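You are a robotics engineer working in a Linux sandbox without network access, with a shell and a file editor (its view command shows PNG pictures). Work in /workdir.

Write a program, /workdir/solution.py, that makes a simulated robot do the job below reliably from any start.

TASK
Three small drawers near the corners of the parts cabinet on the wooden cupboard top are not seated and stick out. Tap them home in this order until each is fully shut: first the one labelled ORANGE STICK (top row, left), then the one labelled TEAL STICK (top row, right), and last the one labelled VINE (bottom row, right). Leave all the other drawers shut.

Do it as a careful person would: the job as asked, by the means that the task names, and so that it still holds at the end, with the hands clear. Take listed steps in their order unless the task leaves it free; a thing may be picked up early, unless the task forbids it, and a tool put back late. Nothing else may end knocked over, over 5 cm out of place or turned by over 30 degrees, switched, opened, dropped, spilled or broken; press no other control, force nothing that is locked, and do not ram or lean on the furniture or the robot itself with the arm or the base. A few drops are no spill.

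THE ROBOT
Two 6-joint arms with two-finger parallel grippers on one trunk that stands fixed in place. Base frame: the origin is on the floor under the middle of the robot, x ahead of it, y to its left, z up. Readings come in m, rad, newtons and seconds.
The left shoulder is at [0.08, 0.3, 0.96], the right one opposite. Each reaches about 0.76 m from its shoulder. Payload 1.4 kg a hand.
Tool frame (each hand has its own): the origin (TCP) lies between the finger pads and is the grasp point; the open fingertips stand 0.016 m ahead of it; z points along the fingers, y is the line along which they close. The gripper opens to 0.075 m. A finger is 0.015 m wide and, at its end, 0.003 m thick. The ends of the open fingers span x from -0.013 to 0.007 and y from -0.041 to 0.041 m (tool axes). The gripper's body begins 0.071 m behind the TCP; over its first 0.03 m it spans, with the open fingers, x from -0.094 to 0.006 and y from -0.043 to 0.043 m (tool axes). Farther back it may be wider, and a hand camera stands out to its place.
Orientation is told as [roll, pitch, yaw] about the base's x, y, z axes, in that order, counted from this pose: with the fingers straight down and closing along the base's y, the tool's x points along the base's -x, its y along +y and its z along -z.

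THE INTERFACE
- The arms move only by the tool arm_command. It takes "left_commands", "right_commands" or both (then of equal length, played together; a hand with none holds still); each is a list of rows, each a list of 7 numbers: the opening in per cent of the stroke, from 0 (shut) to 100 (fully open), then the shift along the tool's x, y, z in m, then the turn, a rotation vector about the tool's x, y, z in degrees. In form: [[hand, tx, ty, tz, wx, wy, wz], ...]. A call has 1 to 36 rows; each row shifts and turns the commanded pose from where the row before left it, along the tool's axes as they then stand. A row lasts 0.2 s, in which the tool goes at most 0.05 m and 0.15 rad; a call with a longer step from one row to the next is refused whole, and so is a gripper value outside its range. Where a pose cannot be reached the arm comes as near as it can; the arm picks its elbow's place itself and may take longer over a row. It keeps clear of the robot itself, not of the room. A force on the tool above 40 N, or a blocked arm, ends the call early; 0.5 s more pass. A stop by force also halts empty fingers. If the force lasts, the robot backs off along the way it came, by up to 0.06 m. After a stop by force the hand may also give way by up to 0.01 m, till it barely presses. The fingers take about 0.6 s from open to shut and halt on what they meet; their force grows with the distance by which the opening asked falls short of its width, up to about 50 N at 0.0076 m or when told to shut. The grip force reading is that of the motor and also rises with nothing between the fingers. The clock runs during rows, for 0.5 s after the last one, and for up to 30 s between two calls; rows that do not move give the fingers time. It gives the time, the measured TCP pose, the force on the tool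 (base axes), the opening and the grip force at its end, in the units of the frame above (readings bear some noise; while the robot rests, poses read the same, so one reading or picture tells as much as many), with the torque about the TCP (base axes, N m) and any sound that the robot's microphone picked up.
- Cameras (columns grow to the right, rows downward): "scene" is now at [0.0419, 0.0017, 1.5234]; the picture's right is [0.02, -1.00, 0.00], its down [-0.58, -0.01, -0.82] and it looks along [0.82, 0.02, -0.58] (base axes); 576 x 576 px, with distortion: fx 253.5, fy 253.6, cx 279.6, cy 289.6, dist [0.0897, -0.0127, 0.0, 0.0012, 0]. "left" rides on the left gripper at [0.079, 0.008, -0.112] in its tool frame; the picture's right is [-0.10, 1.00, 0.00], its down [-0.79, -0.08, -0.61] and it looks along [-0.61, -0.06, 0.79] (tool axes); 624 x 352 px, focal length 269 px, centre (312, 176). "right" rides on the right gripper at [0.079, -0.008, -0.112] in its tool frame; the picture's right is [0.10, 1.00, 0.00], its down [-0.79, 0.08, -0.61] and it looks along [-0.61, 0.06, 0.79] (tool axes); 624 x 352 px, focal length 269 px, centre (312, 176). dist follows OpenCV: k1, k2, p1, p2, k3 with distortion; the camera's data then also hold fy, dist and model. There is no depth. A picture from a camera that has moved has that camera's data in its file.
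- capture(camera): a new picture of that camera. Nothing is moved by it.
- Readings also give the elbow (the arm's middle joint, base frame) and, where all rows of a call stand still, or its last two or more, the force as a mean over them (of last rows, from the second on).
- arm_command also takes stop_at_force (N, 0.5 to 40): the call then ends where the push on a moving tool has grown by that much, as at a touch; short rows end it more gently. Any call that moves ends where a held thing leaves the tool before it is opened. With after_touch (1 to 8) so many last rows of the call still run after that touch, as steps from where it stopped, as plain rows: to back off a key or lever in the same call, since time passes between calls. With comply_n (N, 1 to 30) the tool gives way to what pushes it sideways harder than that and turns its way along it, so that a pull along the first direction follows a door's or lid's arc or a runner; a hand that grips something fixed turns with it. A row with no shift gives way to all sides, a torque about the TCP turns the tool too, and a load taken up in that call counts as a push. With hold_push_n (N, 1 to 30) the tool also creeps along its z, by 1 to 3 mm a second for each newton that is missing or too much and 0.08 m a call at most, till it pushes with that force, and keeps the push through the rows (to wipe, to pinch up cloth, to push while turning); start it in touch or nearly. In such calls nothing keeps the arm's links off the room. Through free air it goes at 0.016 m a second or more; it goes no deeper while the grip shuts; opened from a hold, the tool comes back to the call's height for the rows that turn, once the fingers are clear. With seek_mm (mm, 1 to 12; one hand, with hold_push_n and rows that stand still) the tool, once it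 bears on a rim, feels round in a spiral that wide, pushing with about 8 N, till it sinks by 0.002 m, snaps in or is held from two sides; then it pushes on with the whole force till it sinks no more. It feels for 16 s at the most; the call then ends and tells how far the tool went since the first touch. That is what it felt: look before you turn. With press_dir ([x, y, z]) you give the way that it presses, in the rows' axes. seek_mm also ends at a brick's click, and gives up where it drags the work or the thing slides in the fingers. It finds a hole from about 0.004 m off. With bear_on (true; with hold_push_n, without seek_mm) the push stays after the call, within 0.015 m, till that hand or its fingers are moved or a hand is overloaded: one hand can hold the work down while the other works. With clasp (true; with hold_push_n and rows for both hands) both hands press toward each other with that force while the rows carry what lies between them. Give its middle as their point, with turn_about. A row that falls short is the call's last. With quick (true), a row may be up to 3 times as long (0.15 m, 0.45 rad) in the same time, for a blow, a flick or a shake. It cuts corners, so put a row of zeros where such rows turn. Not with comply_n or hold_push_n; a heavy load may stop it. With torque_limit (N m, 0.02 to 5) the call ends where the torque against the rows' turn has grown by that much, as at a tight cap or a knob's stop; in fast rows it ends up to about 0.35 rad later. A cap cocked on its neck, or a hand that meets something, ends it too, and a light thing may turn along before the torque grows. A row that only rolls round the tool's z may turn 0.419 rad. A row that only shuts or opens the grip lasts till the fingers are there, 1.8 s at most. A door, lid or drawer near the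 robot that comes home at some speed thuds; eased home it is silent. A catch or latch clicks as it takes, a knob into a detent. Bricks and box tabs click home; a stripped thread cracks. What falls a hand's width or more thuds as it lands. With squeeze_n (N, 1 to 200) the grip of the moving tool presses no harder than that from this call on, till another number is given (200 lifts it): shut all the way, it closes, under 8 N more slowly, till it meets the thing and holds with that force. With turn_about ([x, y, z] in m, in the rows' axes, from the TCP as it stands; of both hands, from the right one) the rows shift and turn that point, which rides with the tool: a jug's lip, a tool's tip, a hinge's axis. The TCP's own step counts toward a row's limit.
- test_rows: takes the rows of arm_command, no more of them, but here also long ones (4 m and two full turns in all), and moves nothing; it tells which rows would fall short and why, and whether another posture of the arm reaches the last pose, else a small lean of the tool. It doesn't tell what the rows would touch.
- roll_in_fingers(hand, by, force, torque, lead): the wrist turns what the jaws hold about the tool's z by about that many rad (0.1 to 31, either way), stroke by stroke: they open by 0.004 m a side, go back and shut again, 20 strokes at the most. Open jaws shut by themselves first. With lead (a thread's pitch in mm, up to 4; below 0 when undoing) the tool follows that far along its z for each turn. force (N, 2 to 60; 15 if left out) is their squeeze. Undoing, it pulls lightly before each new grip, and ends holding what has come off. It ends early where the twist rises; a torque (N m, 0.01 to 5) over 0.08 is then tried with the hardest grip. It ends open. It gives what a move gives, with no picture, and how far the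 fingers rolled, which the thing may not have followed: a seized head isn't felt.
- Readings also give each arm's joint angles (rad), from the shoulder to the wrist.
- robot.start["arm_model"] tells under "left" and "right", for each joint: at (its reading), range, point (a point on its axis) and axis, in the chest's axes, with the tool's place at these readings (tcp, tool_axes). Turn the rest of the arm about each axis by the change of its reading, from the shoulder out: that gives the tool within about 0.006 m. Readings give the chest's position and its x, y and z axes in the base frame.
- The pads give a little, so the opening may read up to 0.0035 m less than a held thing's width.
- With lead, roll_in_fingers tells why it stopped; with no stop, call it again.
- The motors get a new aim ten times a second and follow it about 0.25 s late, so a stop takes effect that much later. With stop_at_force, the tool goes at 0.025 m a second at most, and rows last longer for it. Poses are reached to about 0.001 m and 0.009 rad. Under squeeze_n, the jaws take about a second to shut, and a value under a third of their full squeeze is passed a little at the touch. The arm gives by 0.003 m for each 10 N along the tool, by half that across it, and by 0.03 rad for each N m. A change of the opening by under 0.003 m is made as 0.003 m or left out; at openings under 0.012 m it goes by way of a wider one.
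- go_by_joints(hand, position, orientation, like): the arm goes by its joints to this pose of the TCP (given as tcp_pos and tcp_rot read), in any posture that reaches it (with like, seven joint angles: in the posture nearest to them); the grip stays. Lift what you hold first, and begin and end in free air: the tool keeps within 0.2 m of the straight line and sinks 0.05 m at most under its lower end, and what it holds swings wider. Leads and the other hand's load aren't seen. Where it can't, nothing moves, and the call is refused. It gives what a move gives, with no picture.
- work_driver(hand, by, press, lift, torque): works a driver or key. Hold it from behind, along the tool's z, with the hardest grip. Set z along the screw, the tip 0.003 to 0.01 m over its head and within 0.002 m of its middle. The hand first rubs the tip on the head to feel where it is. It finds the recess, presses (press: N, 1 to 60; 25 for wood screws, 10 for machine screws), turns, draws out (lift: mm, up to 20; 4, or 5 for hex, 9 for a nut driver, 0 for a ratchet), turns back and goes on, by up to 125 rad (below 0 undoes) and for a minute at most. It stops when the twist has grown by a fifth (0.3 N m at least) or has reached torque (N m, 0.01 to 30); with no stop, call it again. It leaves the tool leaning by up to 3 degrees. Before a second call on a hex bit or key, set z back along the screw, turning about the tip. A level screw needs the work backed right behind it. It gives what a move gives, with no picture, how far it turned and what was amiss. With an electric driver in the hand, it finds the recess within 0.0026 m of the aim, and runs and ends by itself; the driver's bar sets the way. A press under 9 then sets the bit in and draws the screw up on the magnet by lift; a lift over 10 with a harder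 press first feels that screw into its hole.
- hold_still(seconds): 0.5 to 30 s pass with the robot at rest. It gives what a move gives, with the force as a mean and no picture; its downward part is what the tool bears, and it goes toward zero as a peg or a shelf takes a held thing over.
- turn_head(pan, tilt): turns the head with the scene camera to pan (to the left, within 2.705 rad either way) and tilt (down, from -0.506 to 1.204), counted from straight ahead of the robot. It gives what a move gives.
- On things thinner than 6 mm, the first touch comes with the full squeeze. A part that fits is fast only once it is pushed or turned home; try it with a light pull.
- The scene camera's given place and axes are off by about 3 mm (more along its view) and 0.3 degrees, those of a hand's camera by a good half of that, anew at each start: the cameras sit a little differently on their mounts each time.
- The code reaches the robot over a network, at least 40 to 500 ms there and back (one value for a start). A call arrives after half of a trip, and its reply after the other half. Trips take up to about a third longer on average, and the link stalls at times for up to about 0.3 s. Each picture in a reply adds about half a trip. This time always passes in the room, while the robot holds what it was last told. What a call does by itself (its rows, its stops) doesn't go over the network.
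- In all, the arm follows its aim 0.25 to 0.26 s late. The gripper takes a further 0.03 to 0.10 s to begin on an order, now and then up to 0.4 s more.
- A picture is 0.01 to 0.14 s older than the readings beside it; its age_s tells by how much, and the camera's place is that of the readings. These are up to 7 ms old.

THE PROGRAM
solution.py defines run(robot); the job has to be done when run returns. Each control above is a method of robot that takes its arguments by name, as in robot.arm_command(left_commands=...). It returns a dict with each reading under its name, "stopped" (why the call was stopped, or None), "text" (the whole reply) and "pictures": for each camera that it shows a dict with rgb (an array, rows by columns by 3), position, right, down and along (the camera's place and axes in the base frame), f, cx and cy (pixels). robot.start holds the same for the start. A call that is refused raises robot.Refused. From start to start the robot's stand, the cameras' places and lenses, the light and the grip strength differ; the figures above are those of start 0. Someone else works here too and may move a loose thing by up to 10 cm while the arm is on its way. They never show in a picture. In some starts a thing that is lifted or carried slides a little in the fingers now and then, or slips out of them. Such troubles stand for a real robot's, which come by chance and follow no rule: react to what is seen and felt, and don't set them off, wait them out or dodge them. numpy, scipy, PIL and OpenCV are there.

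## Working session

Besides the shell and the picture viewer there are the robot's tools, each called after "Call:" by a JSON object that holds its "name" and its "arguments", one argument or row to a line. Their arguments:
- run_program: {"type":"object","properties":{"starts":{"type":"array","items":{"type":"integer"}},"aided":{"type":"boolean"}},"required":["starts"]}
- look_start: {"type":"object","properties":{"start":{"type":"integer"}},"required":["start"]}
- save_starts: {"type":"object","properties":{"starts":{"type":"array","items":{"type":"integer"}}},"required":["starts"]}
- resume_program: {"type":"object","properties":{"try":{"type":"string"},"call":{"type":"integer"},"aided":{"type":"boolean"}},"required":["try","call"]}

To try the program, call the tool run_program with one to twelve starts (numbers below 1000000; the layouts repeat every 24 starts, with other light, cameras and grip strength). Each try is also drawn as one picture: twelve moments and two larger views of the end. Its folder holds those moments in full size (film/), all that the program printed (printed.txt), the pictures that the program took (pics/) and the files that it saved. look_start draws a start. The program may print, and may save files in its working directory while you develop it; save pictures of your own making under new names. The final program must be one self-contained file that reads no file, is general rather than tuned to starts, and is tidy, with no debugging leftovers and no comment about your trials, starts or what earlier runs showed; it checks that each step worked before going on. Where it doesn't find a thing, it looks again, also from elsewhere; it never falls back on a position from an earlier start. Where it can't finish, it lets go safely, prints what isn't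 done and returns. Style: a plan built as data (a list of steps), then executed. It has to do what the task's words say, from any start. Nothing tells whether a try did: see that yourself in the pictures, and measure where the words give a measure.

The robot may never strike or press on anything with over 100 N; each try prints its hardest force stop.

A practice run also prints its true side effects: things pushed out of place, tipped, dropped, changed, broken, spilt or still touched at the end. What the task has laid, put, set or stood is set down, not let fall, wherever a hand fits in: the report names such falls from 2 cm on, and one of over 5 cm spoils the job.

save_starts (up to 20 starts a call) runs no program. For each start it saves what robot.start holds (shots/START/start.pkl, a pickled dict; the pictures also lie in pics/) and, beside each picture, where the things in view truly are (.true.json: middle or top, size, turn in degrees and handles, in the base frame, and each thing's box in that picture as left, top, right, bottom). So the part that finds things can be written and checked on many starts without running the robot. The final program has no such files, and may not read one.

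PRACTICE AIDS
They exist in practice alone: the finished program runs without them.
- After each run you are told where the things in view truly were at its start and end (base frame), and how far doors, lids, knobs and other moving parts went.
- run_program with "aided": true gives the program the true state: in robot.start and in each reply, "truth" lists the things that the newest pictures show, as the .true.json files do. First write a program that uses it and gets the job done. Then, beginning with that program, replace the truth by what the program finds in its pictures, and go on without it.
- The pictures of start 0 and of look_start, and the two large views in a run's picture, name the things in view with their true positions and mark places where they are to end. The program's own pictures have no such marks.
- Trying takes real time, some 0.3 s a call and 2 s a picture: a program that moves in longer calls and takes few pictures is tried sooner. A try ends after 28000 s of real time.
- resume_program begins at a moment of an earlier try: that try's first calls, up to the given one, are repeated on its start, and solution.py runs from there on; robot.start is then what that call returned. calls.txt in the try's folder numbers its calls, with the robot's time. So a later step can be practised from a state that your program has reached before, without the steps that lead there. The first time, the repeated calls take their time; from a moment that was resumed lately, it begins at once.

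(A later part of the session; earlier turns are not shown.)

View /workdir/pics/z1.png

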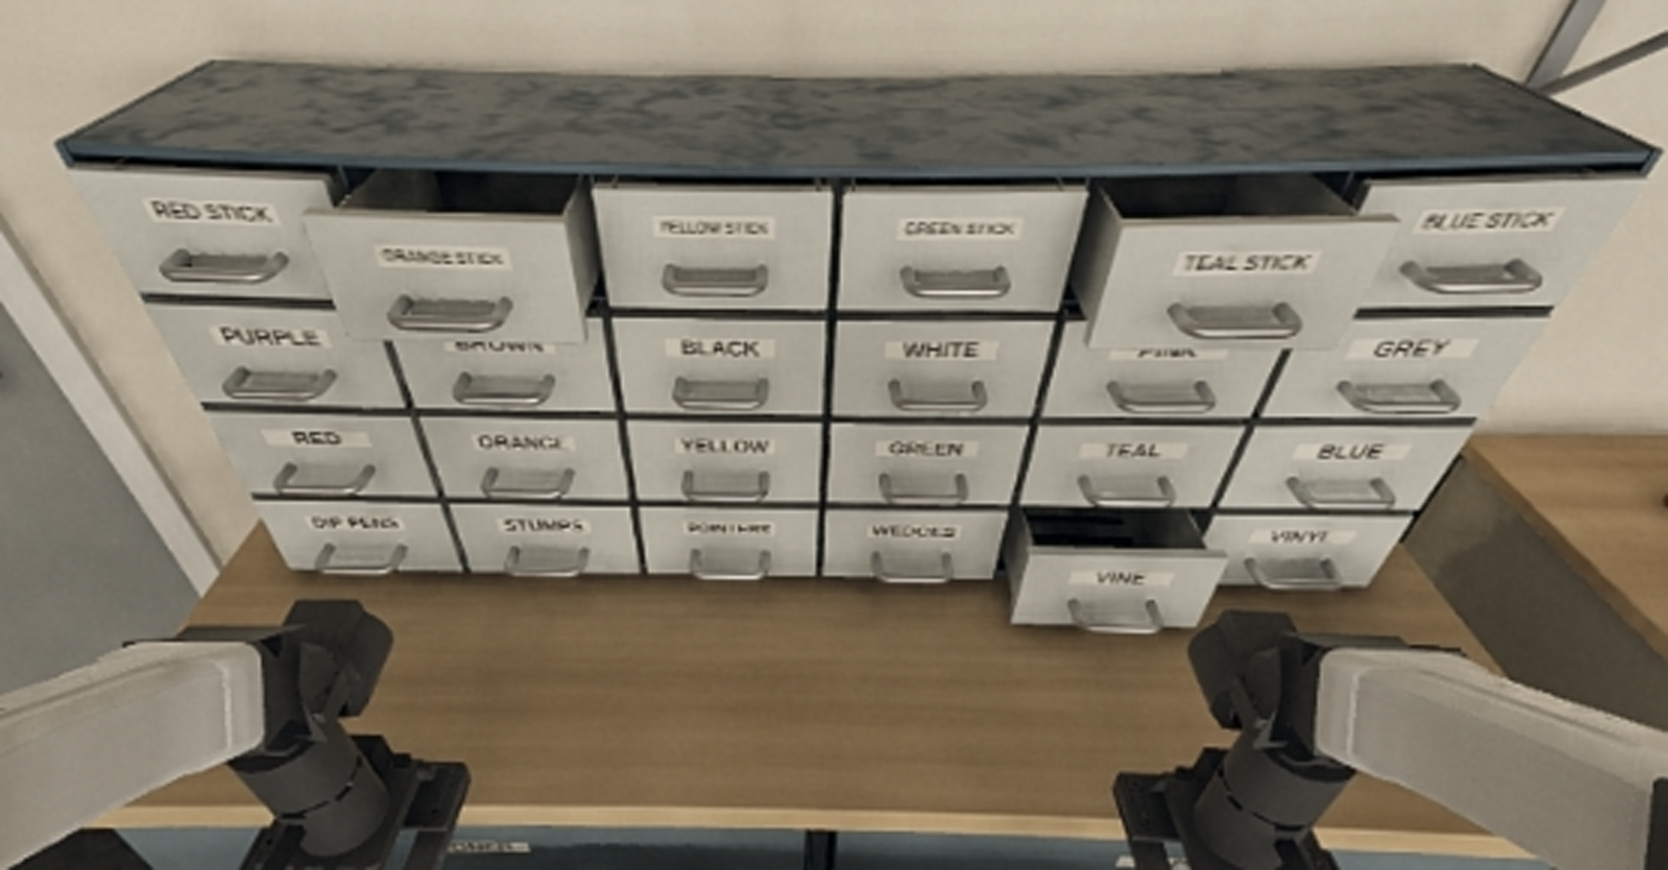

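View /workdir/pics/m12.png

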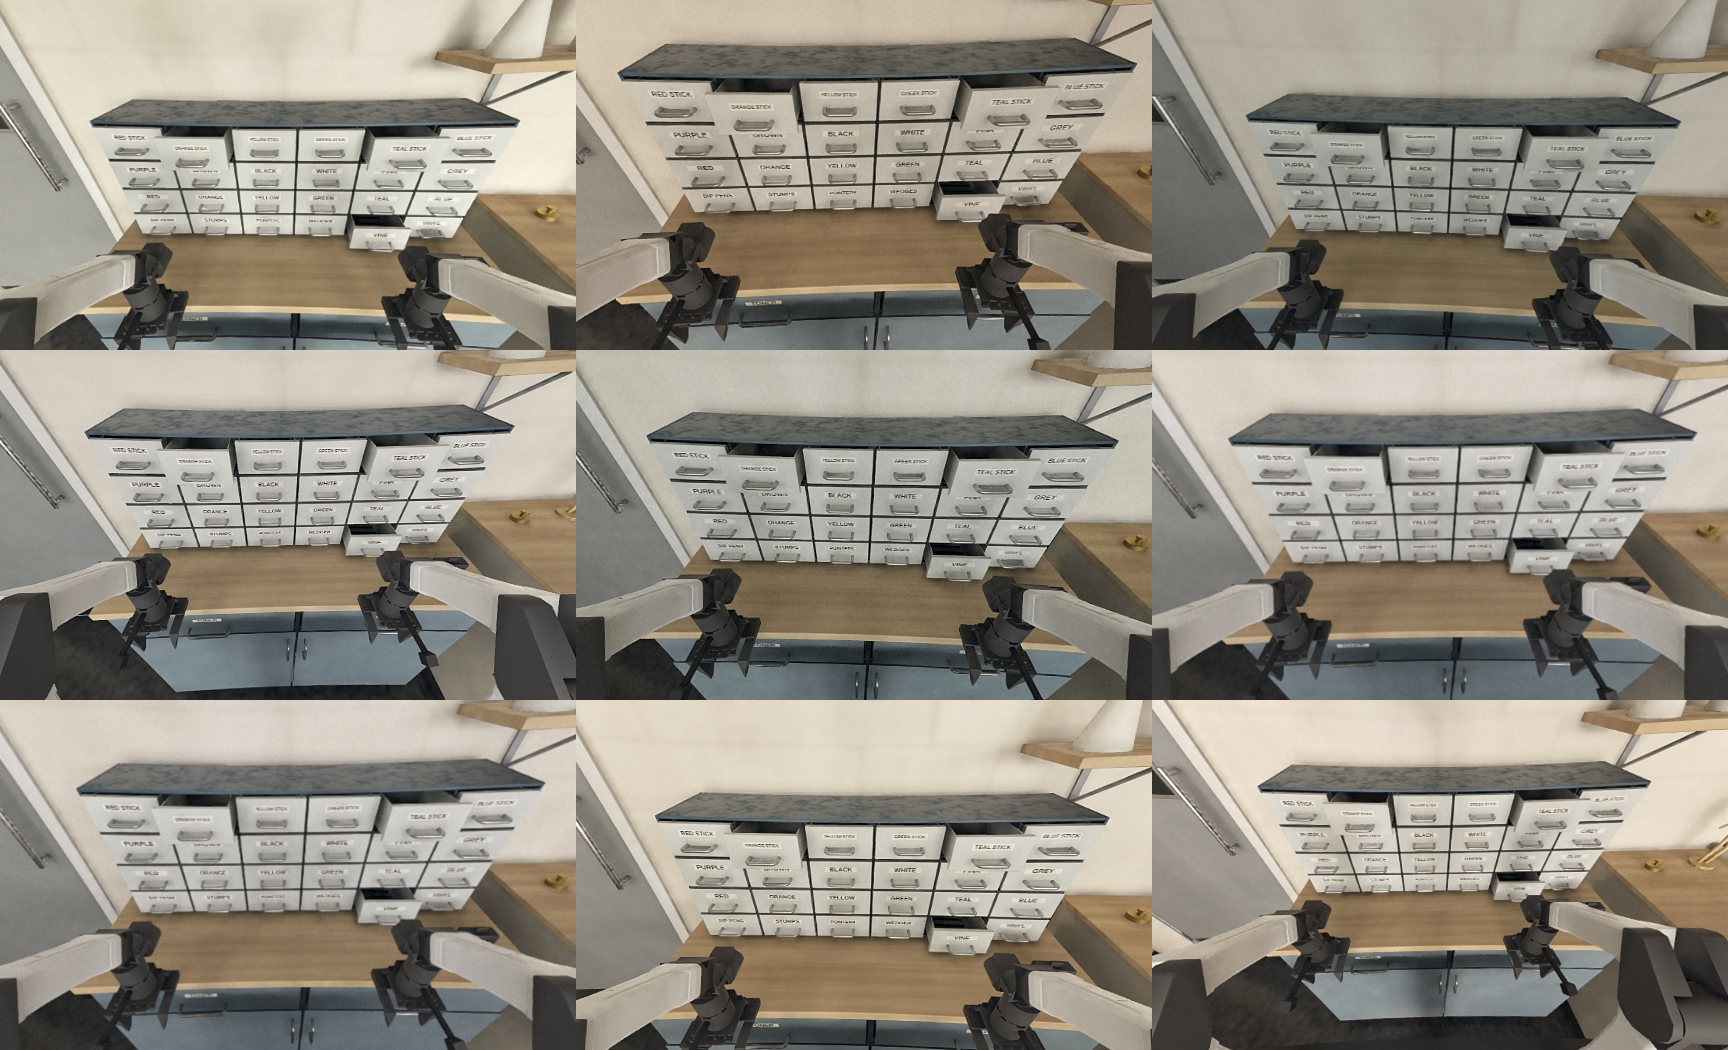

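```bash
cd /workdir; mkdir -p dev; cat > dev/kin.py <<'E'
import pickle,numpy as np
from scipy.spatial.transform import Rotation as Ro
from scipy.optimize import least_squares
S=pickle.load(open('/workdir/shots/0/start.pkl','rb'))
R0=np.diag([-1.,1,-1])
def fk(hand,q):
    m=S['arm_model'][hand]; R=np.eye(3); t=np.zeros(3); pts=[]
    for i in range(7):
        a=np.array(m['axis'][i]); p=np.array(m['point'][i])
        pts.append(R@p+t+[0,0,.96])
        if not a.any(): continue
        Ri=Ro.from_rotvec(a/np.linalg.norm(a)*(q[i]-m['at'][i])).as_matrix()
        t=t+R@(p-Ri@p); R=R@Ri
    return R@np.array(m['tcp'])+t+[0,0,.96], R@np.array(m['tool_axes']).T, pts
def ik(hand,p,R,q0=None):
    m=S['arm_model'][hand]; idx=[0,1,3,4,5,6]; rg=np.array(m['range'])[idx]
    q0=np.array(m['at'] if q0 is None else q0)
    def full(x):
        q=np.zeros(7); q[idx]=x; return q
    def f(x):
        pp,RR,_=fk(hand,full(x)); return np.r_[pp-p,.2*Ro.from_matrix(RR@R.T).as_rotvec()]
    r=least_squares(f,np.clip(q0[idx],rg[:,0]+1e-6,rg[:,1]-1e-6),bounds=(rg[:,0],rg[:,1]))
    return full(r.x),np.linalg.norm(r.fun)
def ori(tilt,yaw=0,roll=0):
    return Ro.from_euler('z',yaw,degrees=True).as_matrix()@Ro.from_euler('y',-(90-tilt),degrees=True).as_matrix()@R0@Ro.from_euler('z',roll,degrees=True).as_matrix()
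if __name__=='__main__':
    np.set_printoptions(precision=3,suppress=True)
    for p in [(.31,-.3,1.05),(.40,-.3,1.1),(.45,-.3,1.15),(.45,-.3,1.25),(.52,-.35,1.25),(.68,-.35,1.25),(.68,-.41,1.25),(.45,-.3,.98),(.52,-.35,.955),(.68,-.35,.955)]:
        for tilt in [0,10,25,45,90]:
            q,e=ik('right',np.array(p),ori(tilt))
            pts=fk('right',q)[2]
            print(p,tilt,q,round(e,4),'elbow',pts[3],'wrist',pts[4],pts[5])
E
python dev/kin.py
```

```text
(0.31, -0.3, 1.05) 0 [-0.    -1.301  0.     2.857  0.015  1.571  0.   ] 0.0 elbow [-0.174 -0.3    1.03 ] wrist [ 0.07  -0.3    1.094] [ 0.144 -0.3    1.134]
(0.31, -0.3, 1.05) 10 [ 0.    -1.157  0.     2.691  0.211  1.571  0.   ] 0.0 elbow [-0.162 -0.3    1.066] wrist [ 0.081 -0.3    1.135] [ 0.161 -0.3    1.161]
(0.31, -0.3, 1.05) 25 [ 0.    -0.925  0.     2.444  0.488  1.571  0.   ] 0.0 elbow [-0.131 -0.3    1.119] wrist [ 0.111 -0.3    1.192] [ 0.195 -0.3    1.196]
(0.31, -0.3, 1.05) 45 [ 0.    -0.604  0.     2.118  0.842  1.571  0.   ] 0.0 elbow [-0.07  -0.3    1.177] wrist [ 0.171 -0.3    1.251] [ 0.252 -0.3    1.227]
(0.31, -0.3, 1.05) 90 [0.    0.073 0.    1.493 1.536 1.571 0.   ] 0.0108 elbow [ 0.099 -0.3    1.223] wrist [ 0.344 -0.3    1.285] [ 0.386 -0.3    1.212]
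(0.4, -0.3, 1.1) 0 [ 0.    -0.71   0.     2.585 -0.304  1.571  0.   ] 0.0 elbow [-0.092 -0.3    1.16 ] wrist [ 0.16  -0.3    1.144] [ 0.234 -0.3    1.184]
(0.4, -0.3, 1.1) 10 [ 0.    -0.655  0.     2.404 -0.003  1.571  0.   ] 0.0 elbow [-0.081 -0.3    1.169] wrist [ 0.171 -0.3    1.185] [ 0.251 -0.3    1.211]
(0.4, -0.3, 1.1) 25 [ 0.    -0.5    0.     2.112  0.395  1.571  0.   ] 0.0 elbow [-0.046 -0.3    1.192] wrist [ 0.201 -0.3    1.242] [ 0.285 -0.3    1.246]
(0.4, -0.3, 1.1) 45 [ 0.    -0.217  0.     1.692  0.882  1.571  0.   ] 0.0 elbow [ 0.023 -0.3    1.218] wrist [ 0.261 -0.3    1.301] [ 0.342 -0.3    1.277]
(0.4, -0.3, 1.1) 90 [0.    0.284 0.    1.115 1.536 1.571 0.   ] 0.0517 elbow [ 0.154 -0.3    1.213] wrist [ 0.385 -0.3    1.315] [ 0.439 -0.3    1.25 ]
(0.45, -0.3, 1.15) 0 [ 0.    -0.483  0.     2.293 -0.239  1.571  0.   ] 0.0 elbow [-0.043 -0.3    1.194] wrist [ 0.21  -0.3    1.194] [ 0.284 -0.3    1.234]
(0.45, -0.3, 1.15) 10 [ 0.    -0.425  0.     2.099  0.072  1.571  0.   ] 0.0 elbow [-0.029 -0.3    1.2  ] wrist [ 0.221 -0.3    1.235] [ 0.301 -0.3    1.261]
(0.45, -0.3, 1.15) 25 [ 0.    -0.266  0.     1.768  0.505  1.571  0.   ] 0.0 elbow [ 0.011 -0.3    1.215] wrist [ 0.251 -0.3    1.292] [ 0.335 -0.3    1.296]
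(0.45, -0.3, 1.15) 45 [0.    0.051 0.    1.23  1.075 1.571 0.   ] 0.0 elbow [ 0.094 -0.3    1.224] wrist [ 0.311 -0.3    1.351] [ 0.392 -0.3    1.327]
(0.45, -0.3, 1.15) 90 [0.    0.367 0.    0.877 1.536 1.571 0.   ] 0.089 elbow [ 0.175 -0.3    1.206] wrist [ 0.388 -0.3    1.342] [ 0.451 -0.3    1.286]
(0.45, -0.3, 1.25) 0 [ 0.    -0.41   0.     1.848  0.133  1.571  0.   ] 0.0 elbow [-0.025 -0.3    1.202] wrist [ 0.21  -0.3    1.294] [ 0.284 -0.3    1.334]
(0.45, -0.3, 1.25) 10 [ 0.    -0.304  0.     1.605  0.445  1.571  0.   ] 0.0 elbow [ 0.001 -0.3    1.212] wrist [ 0.221 -0.3    1.335] [ 0.301 -0.3    1.361]
(0.45, -0.3, 1.25) 25 [ 0.    -0.065  0.     1.147  0.925  1.571  0.   ] 0.0 elbow [ 0.063 -0.3    1.223] wrist [ 0.251 -0.3    1.392] [ 0.335 -0.3    1.396]
(0.45, -0.3, 1.25) 45 [0.    0.35  0.    0.396 1.536 1.571 0.   ] 0.0192 elbow [ 0.17  -0.3    1.208] wrist [ 0.292 -0.3    1.429] [ 0.374 -0.3    1.41 ]
(0.45, -0.3, 1.25) 90 [-0.     0.28   0.     0.74   1.536  1.571  0.   ] 0.1446 elbow [ 0.153 -0.3    1.214] wrist [ 0.331 -0.3    1.393] [ 0.404 -0.3    1.353]
(0.52, -0.35, 1.25) 0 [-0.169 -0.143  0.     1.661  0.052  1.402  0.   ] 0.0 elbow [ 0.043 -0.297  1.221] wrist [ 0.281 -0.338  1.294] [ 0.354 -0.35   1.334]
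(0.52, -0.35, 1.25) 10 [-0.163 -0.042  0.     1.395  0.395  1.41  -0.029] 0.0 elbow [ 0.069 -0.301  1.224] wrist [ 0.292 -0.338  1.335] [ 0.371 -0.351  1.361]
(0.52, -0.35, 1.25) 25 [-0.151  0.244  0.     0.798  0.97   1.434 -0.064] 0.0 elbow [ 0.143 -0.313  1.216] wrist [ 0.322 -0.34   1.392] [ 0.405 -0.353  1.396]
(0.52, -0.35, 1.25) 45 [-0.134  0.532  0.     0.24   1.433  1.476 -0.083] 0.0407 elbow [ 0.213 -0.32   1.187] wrist [ 0.339 -0.338  1.405] [ 0.422 -0.349  1.393]
(0.52, -0.35, 1.25) 90 [-0.095  0.48   0.     0.49   1.536  1.582 -0.109] 0.1607 elbow [ 0.201 -0.313  1.194] wrist [ 0.369 -0.329  1.382] [ 0.444 -0.336  1.346]
(0.68, -0.35, 1.25) 0 [-0.11   0.531  0.     0.844  0.195  1.461  0.   ] 0.0 elbow [ 0.213 -0.317  1.188] wrist [ 0.44  -0.342  1.294] [ 0.514 -0.35   1.334]
(0.68, -0.35, 1.25) 10 [-0.107  0.79   0.     0.24   0.683  1.467 -0.016] 0.0089 elbow [ 0.266 -0.322  1.146] wrist [ 0.445 -0.341  1.323] [ 0.523 -0.35   1.352]
(0.68, -0.35, 1.25) 25 [-0.102  0.77   0.     0.24   0.817  1.483 -0.029] 0.048 elbow [ 0.263 -0.321  1.15 ] wrist [ 0.437 -0.338  1.331] [ 0.518 -0.347  1.35 ]
(0.68, -0.35, 1.25) 45 [-0.094  0.754  0.     0.24   0.974  1.506 -0.046] 0.1012 elbow [ 0.26  -0.319  1.152] wrist [ 0.432 -0.335  1.336] [ 0.515 -0.343  1.344]
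(0.68, -0.35, 1.25) 90 [-0.072  0.752  0.     0.24   1.293  1.578 -0.09 ] 0.2222 elbow [ 0.26  -0.314  1.153] wrist [ 0.432 -0.327  1.337] [ 0.513 -0.333  1.318]
(0.68, -0.41, 1.25) 0 [-0.238  0.599  0.     0.734  0.238  1.333  0.   ] 0.0 elbow [ 0.224 -0.34   1.178] wrist [ 0.442 -0.393  1.294] [ 0.514 -0.41   1.334]
(0.68, -0.41, 1.25) 10 [-0.232  0.807  0.     0.24   0.65   1.348 -0.031] 0.014 elbow [ 0.265 -0.348  1.143] wrist [ 0.442 -0.39   1.317] [ 0.519 -0.408  1.347]
(0.68, -0.41, 1.25) 25 [-0.221  0.784  0.     0.24   0.79   1.381 -0.061] 0.0526 elbow [ 0.261 -0.345  1.147] wrist [ 0.435 -0.384  1.326] [ 0.515 -0.402  1.346]
(0.68, -0.41, 1.25) 45 [-0.205  0.765  0.     0.24   0.952  1.431 -0.098] 0.1054 elbow [ 0.259 -0.341  1.15 ] wrist [ 0.43  -0.377  1.332] [ 0.511 -0.394  1.341]
(0.68, -0.41, 1.25) 90 [-0.158  0.76   0.     0.24   1.273  1.586 -0.198] 0.2252 elbow [ 0.259 -0.332  1.151] wrist [ 0.431 -0.359  1.334] [ 0.512 -0.372  1.317]
(0.45, -0.3, 0.98) 0 [ 0.    -0.098  0.     2.816 -1.147  1.571  0.   ] 0.0 elbow [ 0.054 -0.3    1.223] wrist [ 0.21  -0.3    1.024] [ 0.284 -0.3    1.064]
(0.45, -0.3, 0.98) 10 [ 0.    -0.231  0.     2.688 -0.712  1.571  0.   ] 0.0 elbow [ 0.02  -0.3    1.217] wrist [ 0.221 -0.3    1.065] [ 0.301 -0.3    1.091]
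(0.45, -0.3, 0.98) 25 [ 0.    -0.241  0.     2.437 -0.19   1.571  0.   ] 0.0 elbow [ 0.017 -0.3    1.216] wrist [ 0.251 -0.3    1.122] [ 0.335 -0.3    1.126]
(0.45, -0.3, 0.98) 45 [ 0.    -0.066  0.     2.046  0.377  1.571  0.   ] 0.0 elbow [ 0.063 -0.3    1.223] wrist [ 0.311 -0.3    1.181] [ 0.392 -0.3    1.157]
(0.45, -0.3, 0.98) 90 [0.    0.674 0.    0.923 1.536 1.571 0.   ] 0.002 elbow [ 0.245 -0.3    1.166] wrist [ 0.491 -0.3    1.22 ] [ 0.531 -0.3    1.146]
(0.52, -0.35, 0.955) 0 [-0.169  0.276  0.     2.555 -1.26   1.402  0.   ] 0.0 elbow [ 0.151 -0.315  1.214] wrist [ 0.281 -0.338  0.999] [ 0.354 -0.35   1.039]
(0.52, -0.35, 0.955) 10 [-0.163  0.149  0.     2.461 -0.862  1.41  -0.029] 0.0 elbow [ 0.118 -0.31   1.221] wrist [ 0.292 -0.338  1.04 ] [ 0.371 -0.351  1.066]
(0.52, -0.35, 0.955) 25 [-0.151  0.099  0.     2.234 -0.322  1.434 -0.064] 0.0 elbow [ 0.106 -0.307  1.223] wrist [ 0.322 -0.34   1.097] [ 0.405 -0.353  1.101]
(0.52, -0.35, 0.955) 45 [-0.133  0.229  0.     1.825  0.306  1.477 -0.094] 0.0 elbow [ 0.139 -0.311  1.217] wrist [ 0.382 -0.343  1.156] [ 0.461 -0.354  1.132]
(0.52, -0.35, 0.955) 90 [-0.098  0.935  0.     0.58   1.536  1.572 -0.1  ] 0.0226 elbow [ 0.291 -0.323  1.117] wrist [ 0.531 -0.347  1.19 ] [ 0.577 -0.351  1.12 ]
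(0.68, -0.35, 0.955) 0 [-0.11   0.699  0.     1.814 -0.943  1.461  0.   ] 0.0 elbow [ 0.249 -0.321  1.162] wrist [ 0.44  -0.342  0.999] [ 0.514 -0.35   1.039]
(0.68, -0.35, 0.955) 10 [-0.107  0.643  0.     1.715 -0.611  1.465 -0.019] 0.0 elbow [ 0.237 -0.319  1.171] wrist [ 0.451 -0.342  1.04 ] [ 0.531 -0.351  1.066]
(0.68, -0.35, 0.955) 25 [-0.102  0.659  0.     1.442 -0.092  1.478 -0.043] 0.0 elbow [ 0.241 -0.318  1.169] wrist [ 0.481 -0.343  1.097] [ 0.565 -0.352  1.101]
(0.68, -0.35, 0.955) 45 [-0.093  0.953  0.     0.686  0.72   1.505 -0.066] 0.0 elbow [ 0.294 -0.322  1.113] wrist [ 0.542 -0.345  1.156] [ 0.621 -0.353  1.132]
(0.68, -0.35, 0.955) 90 [-0.074  1.166  0.     0.24   1.301  1.572 -0.081] 0.1128 elbow [ 0.322 -0.319  1.064] wrist [ 0.553 -0.337  1.163] [ 0.62  -0.342  1.113]
```

```bash
cd /workdir; cat > solution.py <<'E'
import numpy as np, pickle
from scipy.spatial.transform import Rotation as Ro
R0=np.diag([-1.,1,-1])
def ori(tilt):
    return Ro.from_euler('y',-(90-tilt),degrees=True).as_matrix()@R0
class A:
    def __init__(s,robot): s.r=robot; s.st=robot.start; s.n=0
    def pose(s,h): return np.array(s.st[h+'_tcp_pos']),Ro.from_euler('xyz',s.st[h+'_tcp_rot']).as_matrix()@R0
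    def move(s,h,pts,step=.035,g=0,**kw):
        p,R=s.pose(h); rows=[]
        for q,Q in pts:
            q=np.array(q); w=Ro.from_matrix(R.T@Q).as_rotvec()
            n=int(max(1,np.ceil(np.linalg.norm(q-p)/step),np.ceil(np.linalg.norm(w)/.12)))
            d=(q-p)/n
            for i in range(n):
                rows.append([g,*(R.T@d),*np.degrees(w/n)]); R=R@Ro.from_rotvec(w/n).as_matrix()
            p=q
        s.st=s.r.arm_command(**{h+'_commands':[[float(x) for x in r] for r in rows]},**kw)
        print(h,'t',s.st['time'],s.st[h+'_tcp_pos'],s.st[h+'_tcp_rot'],s.st[h+'_force'],s.st['stopped'],list(s.st.get('pictures',{})))
    def cap(s,c):
        r=s.r.capture(camera=c); s.n+=1
        pickle.dump(r['pictures'][c],open(f'cap{s.n}_{c}.pkl','wb'))
def run(robot):
    a=A(robot)
    T={t['name']:t for t in robot.start['truth']} if isinstance(robot.start['truth'],list) else print(robot.start['truth'])
    for h in ['left','right']:
        p,R=a.pose(h)
        a.move(h,[(p+[0,0,.12],R),([.42,p[1],1.10],ori(22))])
    print(a.st['text'])
    a.cap('scene');a.cap('left');a.cap('right')
    for name,h,tilt in [('orange stick drawer','left',0),('teal stick drawer','right',0),('vine drawer','right',22)]:
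        hx,y,z=T[name]['handles'][0]; z+=.026
        a.move(h,[([.45,y,z],ori(tilt))]); a.cap(h)
        a.move(h,[([.56,y,z],ori(tilt))]); a.cap(h)
        a.move(h,[([.62,y,z],ori(tilt))],step=.005,stop_at_force=2); print(a.st['text'])
        for i in range(16):
            p,_=a.pose(h)
            a.move(h,[([p[0]+.006,y,z],ori(tilt))],step=.003,stop_at_force=20)
            if a.st['stopped'] or 'sound' in a.st['text']: print(a.st['text'])
            if a.st[h+'_force'][0]<-20: break
        a.cap(h)
        a.move(h,[([.56,y,z],ori(tilt))]); a.cap(h)
        a.move(h,[([.45,y,z],ori(tilt))]); a.cap(h)
        a.move(h,[([.42,y,1.1],ori(22))])
    a.cap('scene')
E
```

```text
(no output)
```

Call:
{"name": "run_program", "arguments": {
  "starts": [0],
  "aided": true
}}

```text
start 0: the program ran to its end; ended at 89 s after 87 calls; force stops 0; side effects: none; picture: runs/002_start0/film.png
truly, at the start (base frame, m): orange stick drawer middle [0.666, 0.291, 1.224], slid to 0.06 (shut 0.0, open 0.15); teal stick drawer middle [0.666, -0.251, 1.224], slid to 0.06 (shut 0.0, open 0.15); vine drawer middle [0.666, -0.251, 0.927], slid to 0.06 (shut 0.0, open 0.15); toner drawer middle [0.533, 0.32, 0.755], slid to 0.0 (shut 0.0, open 0.27); tape drawer middle [0.533, -0.28, 0.755], slid to 0.0 (shut 0.0, open 0.27); ink cartridge middle [0.52, -0.46, 0.923], turned -90.0 degrees; charcoal stick middle [0.715, -0.246, 0.901], turned -91.0 degrees; stumps drawer middle [0.726, 0.291, 0.927], slid to 0.0 (shut 0.0, open 0.15); orange drawer middle [0.726, 0.291, 1.026], slid to 0.0 (shut 0.0, open 0.15); vinyl drawer middle [0.726, -0.432, 0.927], slid to 0.0 (shut 0.0, open 0.15); charcoal stick middle [0.747, -0.246, 0.901], turned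 -91.0 degrees; teal drawer middle [0.726, -0.251, 1.026], slid to 0.0 (shut 0.0, open 0.15)
truly, at the end (base frame, m): orange stick drawer middle [0.722, 0.291, 1.224], slid to 0.0037 (shut 0.0, open 0.15); teal stick drawer middle [0.717, -0.251, 1.224], slid to 0.0094 (shut 0.0, open 0.15); vine drawer middle [0.719, -0.251, 0.927], slid to 0.0076 (shut 0.0, open 0.15); brown drawer middle [0.726, 0.291, 1.125], slid to -0.0 (shut 0.0, open 0.15); orange drawer middle [0.726, 0.291, 1.026], slid to 0.0 (shut 0.0, open 0.15); pink drawer middle [0.726, -0.251, 1.125], slid to -0.0 (shut 0.0, open 0.15); teal drawer middle [0.726, -0.251, 1.026], slid to 0.0 (shut 0.0, open 0.15); stumps drawer middle [0.726, 0.291, 0.927], slid to 0.0 (shut 0.0, open 0.15); toner drawer middle [0.533, 0.32, 0.755], slid to 0.0 (shut 0.0, open 0.27); purple drawer middle [0.726, 0.472, 1.125], slid to 0.0 (shut 0.0, open 0.15); black drawer middle [0.726, 0.11, 1.125], slid to 0.0 (shut 0.0, open 0.15); red drawer middle [0.726, 0.472, 1.026], slid to 0.0 (shut 0.0, open 0.15); yellow drawer middle [0.726, 0.11, 1.026], slid to 0.0 (shut 0.0, open 0.15); grey drawer middle [0.726, -0.432, 1.125], slid to 0.0 (shut 0.0, open 0.15); white drawer middle [0.726, -0.07, 1.125], slid to 0.0 (shut 0.0, open 0.15); tape drawer middle [0.533, -0.28, 0.755], slid to 0.0 (shut 0.0, open 0.27)
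truly, parts that move: orange stick drawer slides from 0 (shut) to 150 (open) mm: 60 at the start, -0 to 60 on the way, 3.7 at the end; teal stick drawer slides from 0 (shut) to 150 (open) mm: 60 at the start, 7.9 to 60 on the way, 9.4 at the end; vine drawer slides from 0 (shut) to 150 (open) mm: 60 at the start, 7.6 to 60 on the way, 7.6 at the end; toner drawer slides from 0 (shut) to 270 (open) mm: 0 at the start, 0 to 0 on the way, 0 at the end; tape drawer slides from 0 (shut) to 270 (open) mm: 0 at the start, 0 to 0 on the way, 0 at the end; stumps drawer slides from 0 (shut) to 150 (open) mm: 0 at the start, 0 to 0 on the way, 0 at the end; orange drawer slides from 0 (shut) to 150 (open) mm: 0 at the start, 0 to 0 on the way, 0 at the end; vinyl drawer slides from 0 (shut) to 150 (open) mm: 0 at the start, 0 to 0 on the way, 0 at the end
t_wrist_torque: [0.01, 0.0, 0.04]
left_opening: 0.0
left_finger_force: 37.5
left_joint angles: [0.037, -0.463, 0.0, 2.128, 0.278, 1.606, 0.016]
left_elbow: [-0.0379, 0.304, 1.1962]
right_tcp_pos: [0.5586, -0.2521, 0.9406]
right_tcp_rot: [0.031, -1.178, -0.03]
right_force: [2.1, 0.9, 0.6]
right_wrist_torque: [0.01, 0.07, -0.03]
right_opening: 0.0
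right_finger_force: 37.4
right_joint angles: [0.129, 0.26, 0.0, 2.149, -0.443, 1.686, 0.061]
right_elbow: [0.147, -0.289, 1.2149]
right joints allow a turn about the tool's z of: [1.92, -2.094]
chest position: [-0.0, 0.0, 0.96]
chest axes: [[1.0, 0.0, 0.0], [0.0, 1.0, 0.0], [0.0, 0.0, 1.0]]
head pan, tilt: [0.019, 0.616]
stopped in row 2 (right hand): the force on the tool changed by as much as was asked; the commanded pose now lies on the row's line, as far along as the tool got
right t 66.9 [0.5623, -0.2518, 0.9463] [0.005, -1.183, -0.002] [-1.6, -1.1, -1.4] None []
right t 68.1 [0.5691, -0.2506, 0.9557] [0.005, -1.204, 0.0] [-4.2, -0.5, 1.0] None []
right t 69.5 [0.5741, -0.2514, 0.9493] [-0.014, -1.181, 0.007] [-3.7, 0.2, 0.6] None []
right t 70.6 [0.5789, -0.2511, 0.9456] [-0.01, -1.18, 0.007] [-4.6, -0.8, -0.9] None []
right t 71.8 [0.5856, -0.2508, 0.9522] [-0.004, -1.194, 0.0] [-7.1, 0.0, -0.3] None []
right t 72.9 [0.5907, -0.2515, 0.9464] [0.004, -1.185, -0.001] [-5.6, -0.4, 0.5] None []
right t 74.1 [0.5936, -0.2512, 0.9482] [0.001, -1.177, 0.002] [-8.8, -0.6, 1.7] None []
right t 75.3 [0.5986, -0.2512, 0.9482] [-0.002, -1.176, 0.0] [-9.3, 0.0, 1.1] None []
right t 76.4 [0.6039, -0.2507, 0.9478] [-0.002, -1.182, 0.0] [-11.0, -1.7, 1.7] None []
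right t 77.6 [0.6097, -0.2511, 0.9483] [-0.003, -1.185, 0.003] [-7.5, 0.1, 1.7] None []
right t 78.8 [0.6151, -0.2514, 0.9483] [-0.005, -1.182, 0.003] [-8.3, -0.7, -0.3] None []
right t 79.9 [0.6206, -0.2513, 0.9483] [0.002, -1.181, 0.0] [-8.0, -0.3, 0.9] None []
right t 81.1 [0.6271, -0.251, 0.9483] [0.0, -1.185, 0.0] [-12.0, -1.1, 1.3] None []
right t 82.2 [0.6339, -0.2511, 0.9483] [0.0, -1.185, -0.002] [-9.4, -0.9, 0.5] None []
right t 83.4 [0.6372, -0.2512, 0.9484] [-0.007, -1.185, 0.007] [-9.0, -0.5, 1.0] None []
right t 84.5 [0.6442, -0.251, 0.9485] [-0.002, -1.183, 0.004] [-10.2, -1.7, 0.5] None []
right t 85.8 [0.5722, -0.2525, 0.9496] [0.017, -1.22, -0.009] [6.4, -0.9, -0.6] None []
right t 87.2 [0.4509, -0.25, 0.9535] [-0.005, -1.206, 0.007] [3.2, 0.0, -3.5] None []
right t 89.2 [0.4181, -0.2528, 1.0939] [0.003, -1.171, -0.008] [-2.6, -1.4, -4.9] None []
```

```bash
cd /workdir; ls runs/002_start0 runs/002_start0/*/; grep -v -E '^(left_|right_|chest|head|time)' runs/002_start0/printed.txt; grep -m1 -A25 'time:' runs/002_start0/printed.txt
```

```text
runs/002_start0:
calls.txt
cap10_right.pkl
cap11_right.pkl
cap12_right.pkl
cap13_right.pkl
cap14_right.pkl
cap15_right.pkl
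cap16_right.pkl
cap17_right.pkl
cap18_right.pkl
cap19_scene.pkl
cap1_scene.pkl
cap2_left.pkl
cap3_right.pkl
cap4_left.pkl
cap5_left.pkl
cap6_left.pkl
cap7_left.pkl
cap8_left.pkl
cap9_right.pkl
film
film.png
pics
printed.txt
solution.py

runs/002_start0/film/:
00_0s.png
01_7s.png
02_12s.png
03_24s.png
04_36s.png
05_42s.png
06_54s.png
07_60s.png
08_71s.png
09_82s.png
10_87s.png
11_89s.png

runs/002_start0/pics/:
000_left.json
000_left.png
000_right.json
000_right.png
000_scene.json
000_scene.png
004_scene.json
004_scene.png
005_left.json
005_left.png
006_right.json
006_right.png
008_left.json
008_left.png
010_left.json
010_left.png
032_left.json
032_left.png
034_left.json
034_left.png
036_left.json
036_left.png
040_right.json
040_right.png
042_right.json
042_right.png
063_right.json
063_right.png
065_right.json
065_right.png
068_right.json
068_right.png
071_right.json
071_right.png
073_right.json
073_right.png
095_right.json
095_right.png
097_right.json
097_right.png
100_right.json
100_right.png
102_scene.json
102_scene.png
left t 3.4 [0.4206, 0.3035, 1.0996] [0.019, -1.176, -0.016] [4.7, -1.3, 3.7] None []
right t 6.9 [0.4213, -0.3027, 1.0993] [-0.009, -1.176, 0.005] [2.7, 0.5, 1.0] None []
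right joints allow a turn about the tool's z of: [2.094, -2.094]
left t 8.7 [0.4485, 0.2912, 1.2444] [-0.349, -1.564, 0.342] [-4.0, 1.3, -5.9] None []
left t 10.1 [0.5561, 0.2916, 1.2519] [-2.761, -1.557, 2.765] [-5.5, 0.0, -5.5] None []
left t 11.2 [0.5586, 0.2914, 1.2513] [-2.716, -1.559, 2.719] [3.1, 0.6, 2.8] stopped in row 2 (left hand): the force on the tool changed by as much as was asked; the commanded pose now lies on the row's line, as far along as the tool got []
left joints allow a turn about the tool's z of: [1.92, -1.92]
stopped in row 2 (left hand): the force on the tool changed by as much as was asked; the commanded pose now lies on the row's line, as far along as the tool got
left t 12.3 [0.5591, 0.291, 1.2493] [-2.583, -1.56, 2.587] [-2.7, 1.1, -1.8] None []
left t 13.5 [0.5658, 0.291, 1.2487] [2.986, -1.556, -2.986] [-3.6, 0.5, -1.1] None []
left t 14.7 [0.5727, 0.2902, 1.2483] [2.822, -1.566, -2.824] [-7.9, 0.8, -5.4] None []
left t 15.9 [0.5776, 0.2913, 1.2479] [2.764, -1.566, -2.763] [-4.2, 0.7, -2.3] None []
left t 17.1 [0.581, 0.2922, 1.2477] [2.494, -1.567, -2.491] [-7.7, -0.2, -2.8] None []
left t 18.2 [0.5853, 0.2902, 1.2475] [2.607, -1.567, -2.607] [-7.1, 1.5, -1.4] None []
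left t 19.4 [0.5917, 0.2918, 1.2474] [-1.848, -1.567, 1.847] [-8.6, -0.2, -2.6] None []
left t 20.8 [0.5981, 0.2902, 1.2472] [-1.569, -1.569, 1.567] [-11.2, 1.4, -4.3] None []
left t 21.9 [0.6029, 0.2914, 1.2473] [-2.499, -1.567, 2.499] [-9.4, -0.1, -2.7] None []
left t 23.1 [0.609, 0.2909, 1.2472] [-3.138, -1.564, 3.139] [-10.3, 1.8, -3.1] None []
left t 24.3 [0.6139, 0.2919, 1.2477] [-2.937, -1.571, 2.937] [-2.5, 0.1, 3.5] None []
left t 25.4 [0.6183, 0.2902, 1.247] [-3.138, -1.565, 3.136] [-11.2, 0.3, -3.4] None []
left t 26.6 [0.6256, 0.2914, 1.247] [2.957, -1.564, -2.957] [-13.3, 0.0, -5.1] None []
left t 27.7 [0.6318, 0.2911, 1.2472] [2.55, -1.568, -2.55] [-7.6, -0.2, -0.4] None []
left t 28.9 [0.6375, 0.29, 1.247] [2.885, -1.564, -2.885] [-12.9, 0.1, -3.3] None []
left t 30.1 [0.6391, 0.2917, 1.2469] [0.161, -1.557, -0.159] [-12.2, 0.4, -1.1] None []
left t 31.3 [0.5785, 0.2916, 1.2187] [0.054, -1.515, -0.054] [5.3, 0.0, 1.8] None []
left t 32.8 [0.4444, 0.2904, 1.2523] [-2.665, -1.561, 2.661] [2.6, -0.5, 4.0] None []
left t 34.6 [0.4197, 0.2927, 1.1042] [-0.005, -1.197, 0.009] [0.0, 0.2, 1.2] None []
right t 36.2 [0.4478, -0.2528, 1.2417] [0.241, -1.555, -0.241] [-1.3, -0.7, -1.6] None []
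right t 37.7 [0.5584, -0.2485, 1.2466] [2.902, -1.568, -2.904] [-6.8, -0.8, -5.4] None []
right t 38.7 [0.5606, -0.2469, 1.2469] [2.878, -1.567, -2.878] [6.5, 0.6, 4.5] stopped in row 2 (right hand): the force on the tool changed by as much as was asked; the commanded pose now lies on the row's line, as far along as the tool got []
right joints allow a turn about the tool's z of: [1.92, -1.92]
stopped in row 2 (right hand): the force on the tool changed by as much as was asked; the commanded pose now lies on the row's line, as far along as the tool got
right t 39.8 [0.562, -0.2522, 1.2463] [2.911, -1.569, -2.917] [-2.9, 1.0, -3.1] None []
right t 41.0 [0.5678, -0.2516, 1.2471] [2.951, -1.569, -2.95] [-3.6, 0.4, -3.2] None []
right t 42.1 [0.5733, -0.2513, 1.2442] [-0.073, -1.569, 0.074] [-3.6, 0.1, -2.8] None []
right t 43.3 [0.5802, -0.2504, 1.2464] [2.941, -1.569, -2.939] [-4.8, 0.7, -3.2] None []
right t 44.5 [0.5861, -0.2502, 1.2467] [2.979, -1.567, -2.977] [-4.2, 0.7, -3.5] None []
right t 45.6 [0.5928, -0.2509, 1.2479] [2.955, -1.569, -2.955] [-4.8, 0.6, -4.7] None []
right t 46.8 [0.5946, -0.2506, 1.2479] [2.864, -1.571, -2.861] [-8.0, 0.4, -3.7] None []
right t 47.9 [0.5986, -0.2506, 1.2479] [-0.052, -1.569, 0.05] [-5.3, 0.3, -1.3] None []
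right t 49.1 [0.6047, -0.2508, 1.2479] [2.948, -1.569, -2.95] [-5.7, -0.6, -2.1] None []
right t 50.3 [0.6116, -0.2504, 1.2479] [2.986, -1.564, -2.993] [-6.6, -1.2, -2.4] None []
right t 51.4 [0.6176, -0.2509, 1.2474] [-2.93, -1.56, 2.936] [-7.5, -0.2, -3.1] None []
right t 52.6 [0.6247, -0.2508, 1.2477] [-2.639, -1.567, 2.641] [-7.2, 0.9, -2.9] None []
right t 53.8 [0.628, -0.2509, 1.2475] [-2.809, -1.566, 2.814] [-7.4, 0.8, -0.9] None []
right t 54.9 [0.6351, -0.251, 1.2478] [-2.915, -1.564, 2.915] [-7.2, -0.1, -2.5] None []
right t 56.1 [0.64, -0.2509, 1.2475] [-2.365, -1.569, 2.365] [-7.4, -0.1, -2.6] None []
right t 57.2 [0.6455, -0.251, 1.2474] [2.122, -1.564, -2.126] [-7.6, -0.1, -1.8] None []
right t 58.5 [0.5733, -0.2548, 1.2319] [0.014, -1.532, -0.018] [6.7, 0.1, 4.2] None []
right t 59.9 [0.4476, -0.2492, 1.2488] [2.564, -1.564, -2.559] [4.1, -1.4, 4.0] None []
right t 61.6 [0.4181, -0.2522, 1.1017] [-0.03, -1.19, 0.026] [0.4, 0.0, 0.5] None []
right t 63.1 [0.4465, -0.2474, 0.9494] [-0.005, -1.178, 0.001] [0.2, 0.5, 4.0] None []
right t 64.6 [0.5572, -0.2523, 0.943] [0.037, -1.184, -0.035] [-5.6, 0.1, 1.2] None []
right t 65.6 [0.5586, -0.2521, 0.9406] [0.031, -1.178, -0.03] [2.1, 0.9, 0.6] stopped in row 2 (right hand): the force on the tool changed by as much as was asked; the commanded pose now lies on the row's line, as far along as the tool got []
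right joints allow a turn about the tool's z of: [1.92, -2.094]
stopped in row 2 (right hand): the force on the tool changed by as much as was asked; the commanded pose now lies on the row's line, as far along as the tool got
right t 66.9 [0.5623, -0.2518, 0.9463] [0.005, -1.183, -0.002] [-1.6, -1.1, -1.4] None []
right t 68.1 [0.5691, -0.2506, 0.9557] [0.005, -1.204, 0.0] [-4.2, -0.5, 1.0] None []
right t 69.5 [0.5741, -0.2514, 0.9493] [-0.014, -1.181, 0.007] [-3.7, 0.2, 0.6] None []
right t 70.6 [0.5789, -0.2511, 0.9456] [-0.01, -1.18, 0.007] [-4.6, -0.8, -0.9] None []
right t 71.8 [0.5856, -0.2508, 0.9522] [-0.004, -1.194, 0.0] [-7.1, 0.0, -0.3] None []
right t 72.9 [0.5907, -0.2515, 0.9464] [0.004, -1.185, -0.001] [-5.6, -0.4, 0.5] None []
right t 74.1 [0.5936, -0.2512, 0.9482] [0.001, -1.177, 0.002] [-8.8, -0.6, 1.7] None []
right t 75.3 [0.5986, -0.2512, 0.9482] [-0.002, -1.176, 0.0] [-9.3, 0.0, 1.1] None []
right t 76.4 [0.6039, -0.2507, 0.9478] [-0.002, -1.182, 0.0] [-11.0, -1.7, 1.7] None []
right t 77.6 [0.6097, -0.2511, 0.9483] [-0.003, -1.185, 0.003] [-7.5, 0.1, 1.7] None []
right t 78.8 [0.6151, -0.2514, 0.9483] [-0.005, -1.182, 0.003] [-8.3, -0.7, -0.3] None []
right t 79.9 [0.6206, -0.2513, 0.9483] [0.002, -1.181, 0.0] [-8.0, -0.3, 0.9] None []
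right t 81.1 [0.6271, -0.251, 0.9483] [0.0, -1.185, 0.0] [-12.0, -1.1, 1.3] None []
right t 82.2 [0.6339, -0.2511, 0.9483] [0.0, -1.185, -0.002] [-9.4, -0.9, 0.5] None []
right t 83.4 [0.6372, -0.2512, 0.9484] [-0.007, -1.185, 0.007] [-9.0, -0.5, 1.0] None []
right t 84.5 [0.6442, -0.251, 0.9485] [-0.002, -1.183, 0.004] [-10.2, -1.7, 0.5] None []
right t 85.8 [0.5722, -0.2525, 0.9496] [0.017, -1.22, -0.009] [6.4, -0.9, -0.6] None []
right t 87.2 [0.4509, -0.25, 0.9535] [-0.005, -1.206, 0.007] [3.2, 0.0, -3.5] None []
right t 89.2 [0.4181, -0.2528, 1.0939] [0.003, -1.171, -0.008] [-2.6, -1.4, -4.9] None []
time: 6.9
left_tcp_pos: [0.4204, 0.3035, 1.0995]
left_tcp_rot: [0.019, -1.178, -0.016]
left_force: [1.9, -0.9, 2.0]
left_wrist_torque: [0.06, 0.04, 0.03]
left_opening: 0.0
left_finger_force: 38.9
left_joint angles: [-0.01, -0.45, 0.0, 2.126, 0.288, 1.566, -0.01]
left_elbow: [-0.0351, 0.2989, 1.1981]
right_tcp_pos: [0.4213, -0.3027, 1.0993]
right_tcp_rot: [-0.009, -1.176, 0.005]
right_force: [2.7, 0.5, 1.0]
right_wrist_torque: [-0.01, 0.07, -0.05]
right_opening: 0.0
right_finger_force: 37.4
right_joint angles: [-0.009, -0.445, 0.0, 2.122, 0.288, 1.566, -0.005]
right_elbow: [-0.0339, -0.299, 1.198]
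right joints allow a turn about the tool's z of: [2.094, -2.094]
chest position: [-0.0, 0.0, 0.96]
chest axes: [[1.0, 0.0, 0.0], [0.0, 1.0, 0.0], [0.0, 0.0, 1.0]]
head pan, tilt: [0.019, 0.616]
left t 8.7 [0.4485, 0.2912, 1.2444] [-0.349, -1.564, 0.342] [-4.0, 1.3, -5.9] None []
left t 10.1 [0.5561, 0.2916, 1.2519] [-2.761, -1.557, 2.765] [-5.5, 0.0, -5.5] None []
left t 11.2 [0.5586, 0.2914, 1.2513] [-2.716, -1.559, 2.719] [3.1, 0.6, 2.8] stopped in row 2 (left hand): the force on the tool changed by as much as was asked; the commanded pose now lies on the row's line, as far along as the tool got []
time: 11.2
left_tcp_pos: [0.5586, 0.2914, 1.2513]
```

View /workdir/runs/002_start0/film.png

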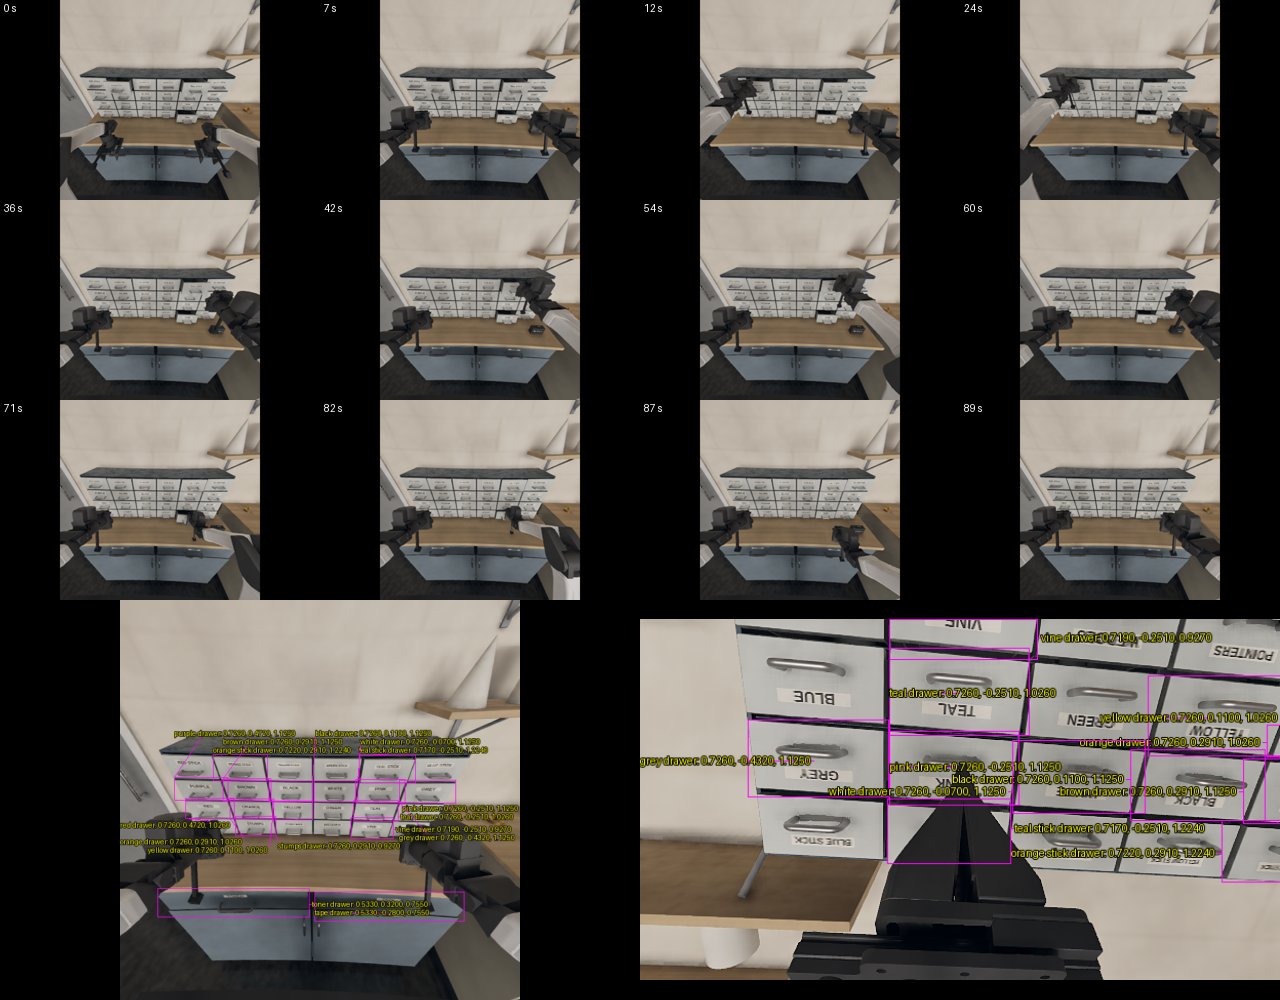

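```bash
cd /workdir; python -c "
import cv2,numpy as np
d='runs/002_start0/pics/'
n=['005_left','008_left','010_left','032_left','034_left','036_left','006_right','071_right','073_right','095_right','097_right','100_right']
ims=[cv2.imread(d+x+'.png')[::-1,::-1] for x in n]
cv2.imwrite('pics/h.png',np.vstack([np.hstack(ims[i:i+3]) for i in range(0,12,3)]))
"; head -20 runs/002_start0/calls.txt | cut -c1-250
```

```text
1 3.4 s arm_command
2 6.9 s arm_command
3 6.9 s capture
4 7.0 s capture
5 7.1 s capture
6 8.7 s arm_command
7 8.8 s capture
8 10.1 s arm_command
9 10.2 s capture
10 11.2 s arm_command
11 12.3 s arm_command
12 13.5 s arm_command
13 14.7 s arm_command
14 15.9 s arm_command
15 17.1 s arm_command
16 18.2 s arm_command
17 19.4 s arm_command
18 20.8 s arm_command
19 21.9 s arm_command
20 23.1 s arm_command
```

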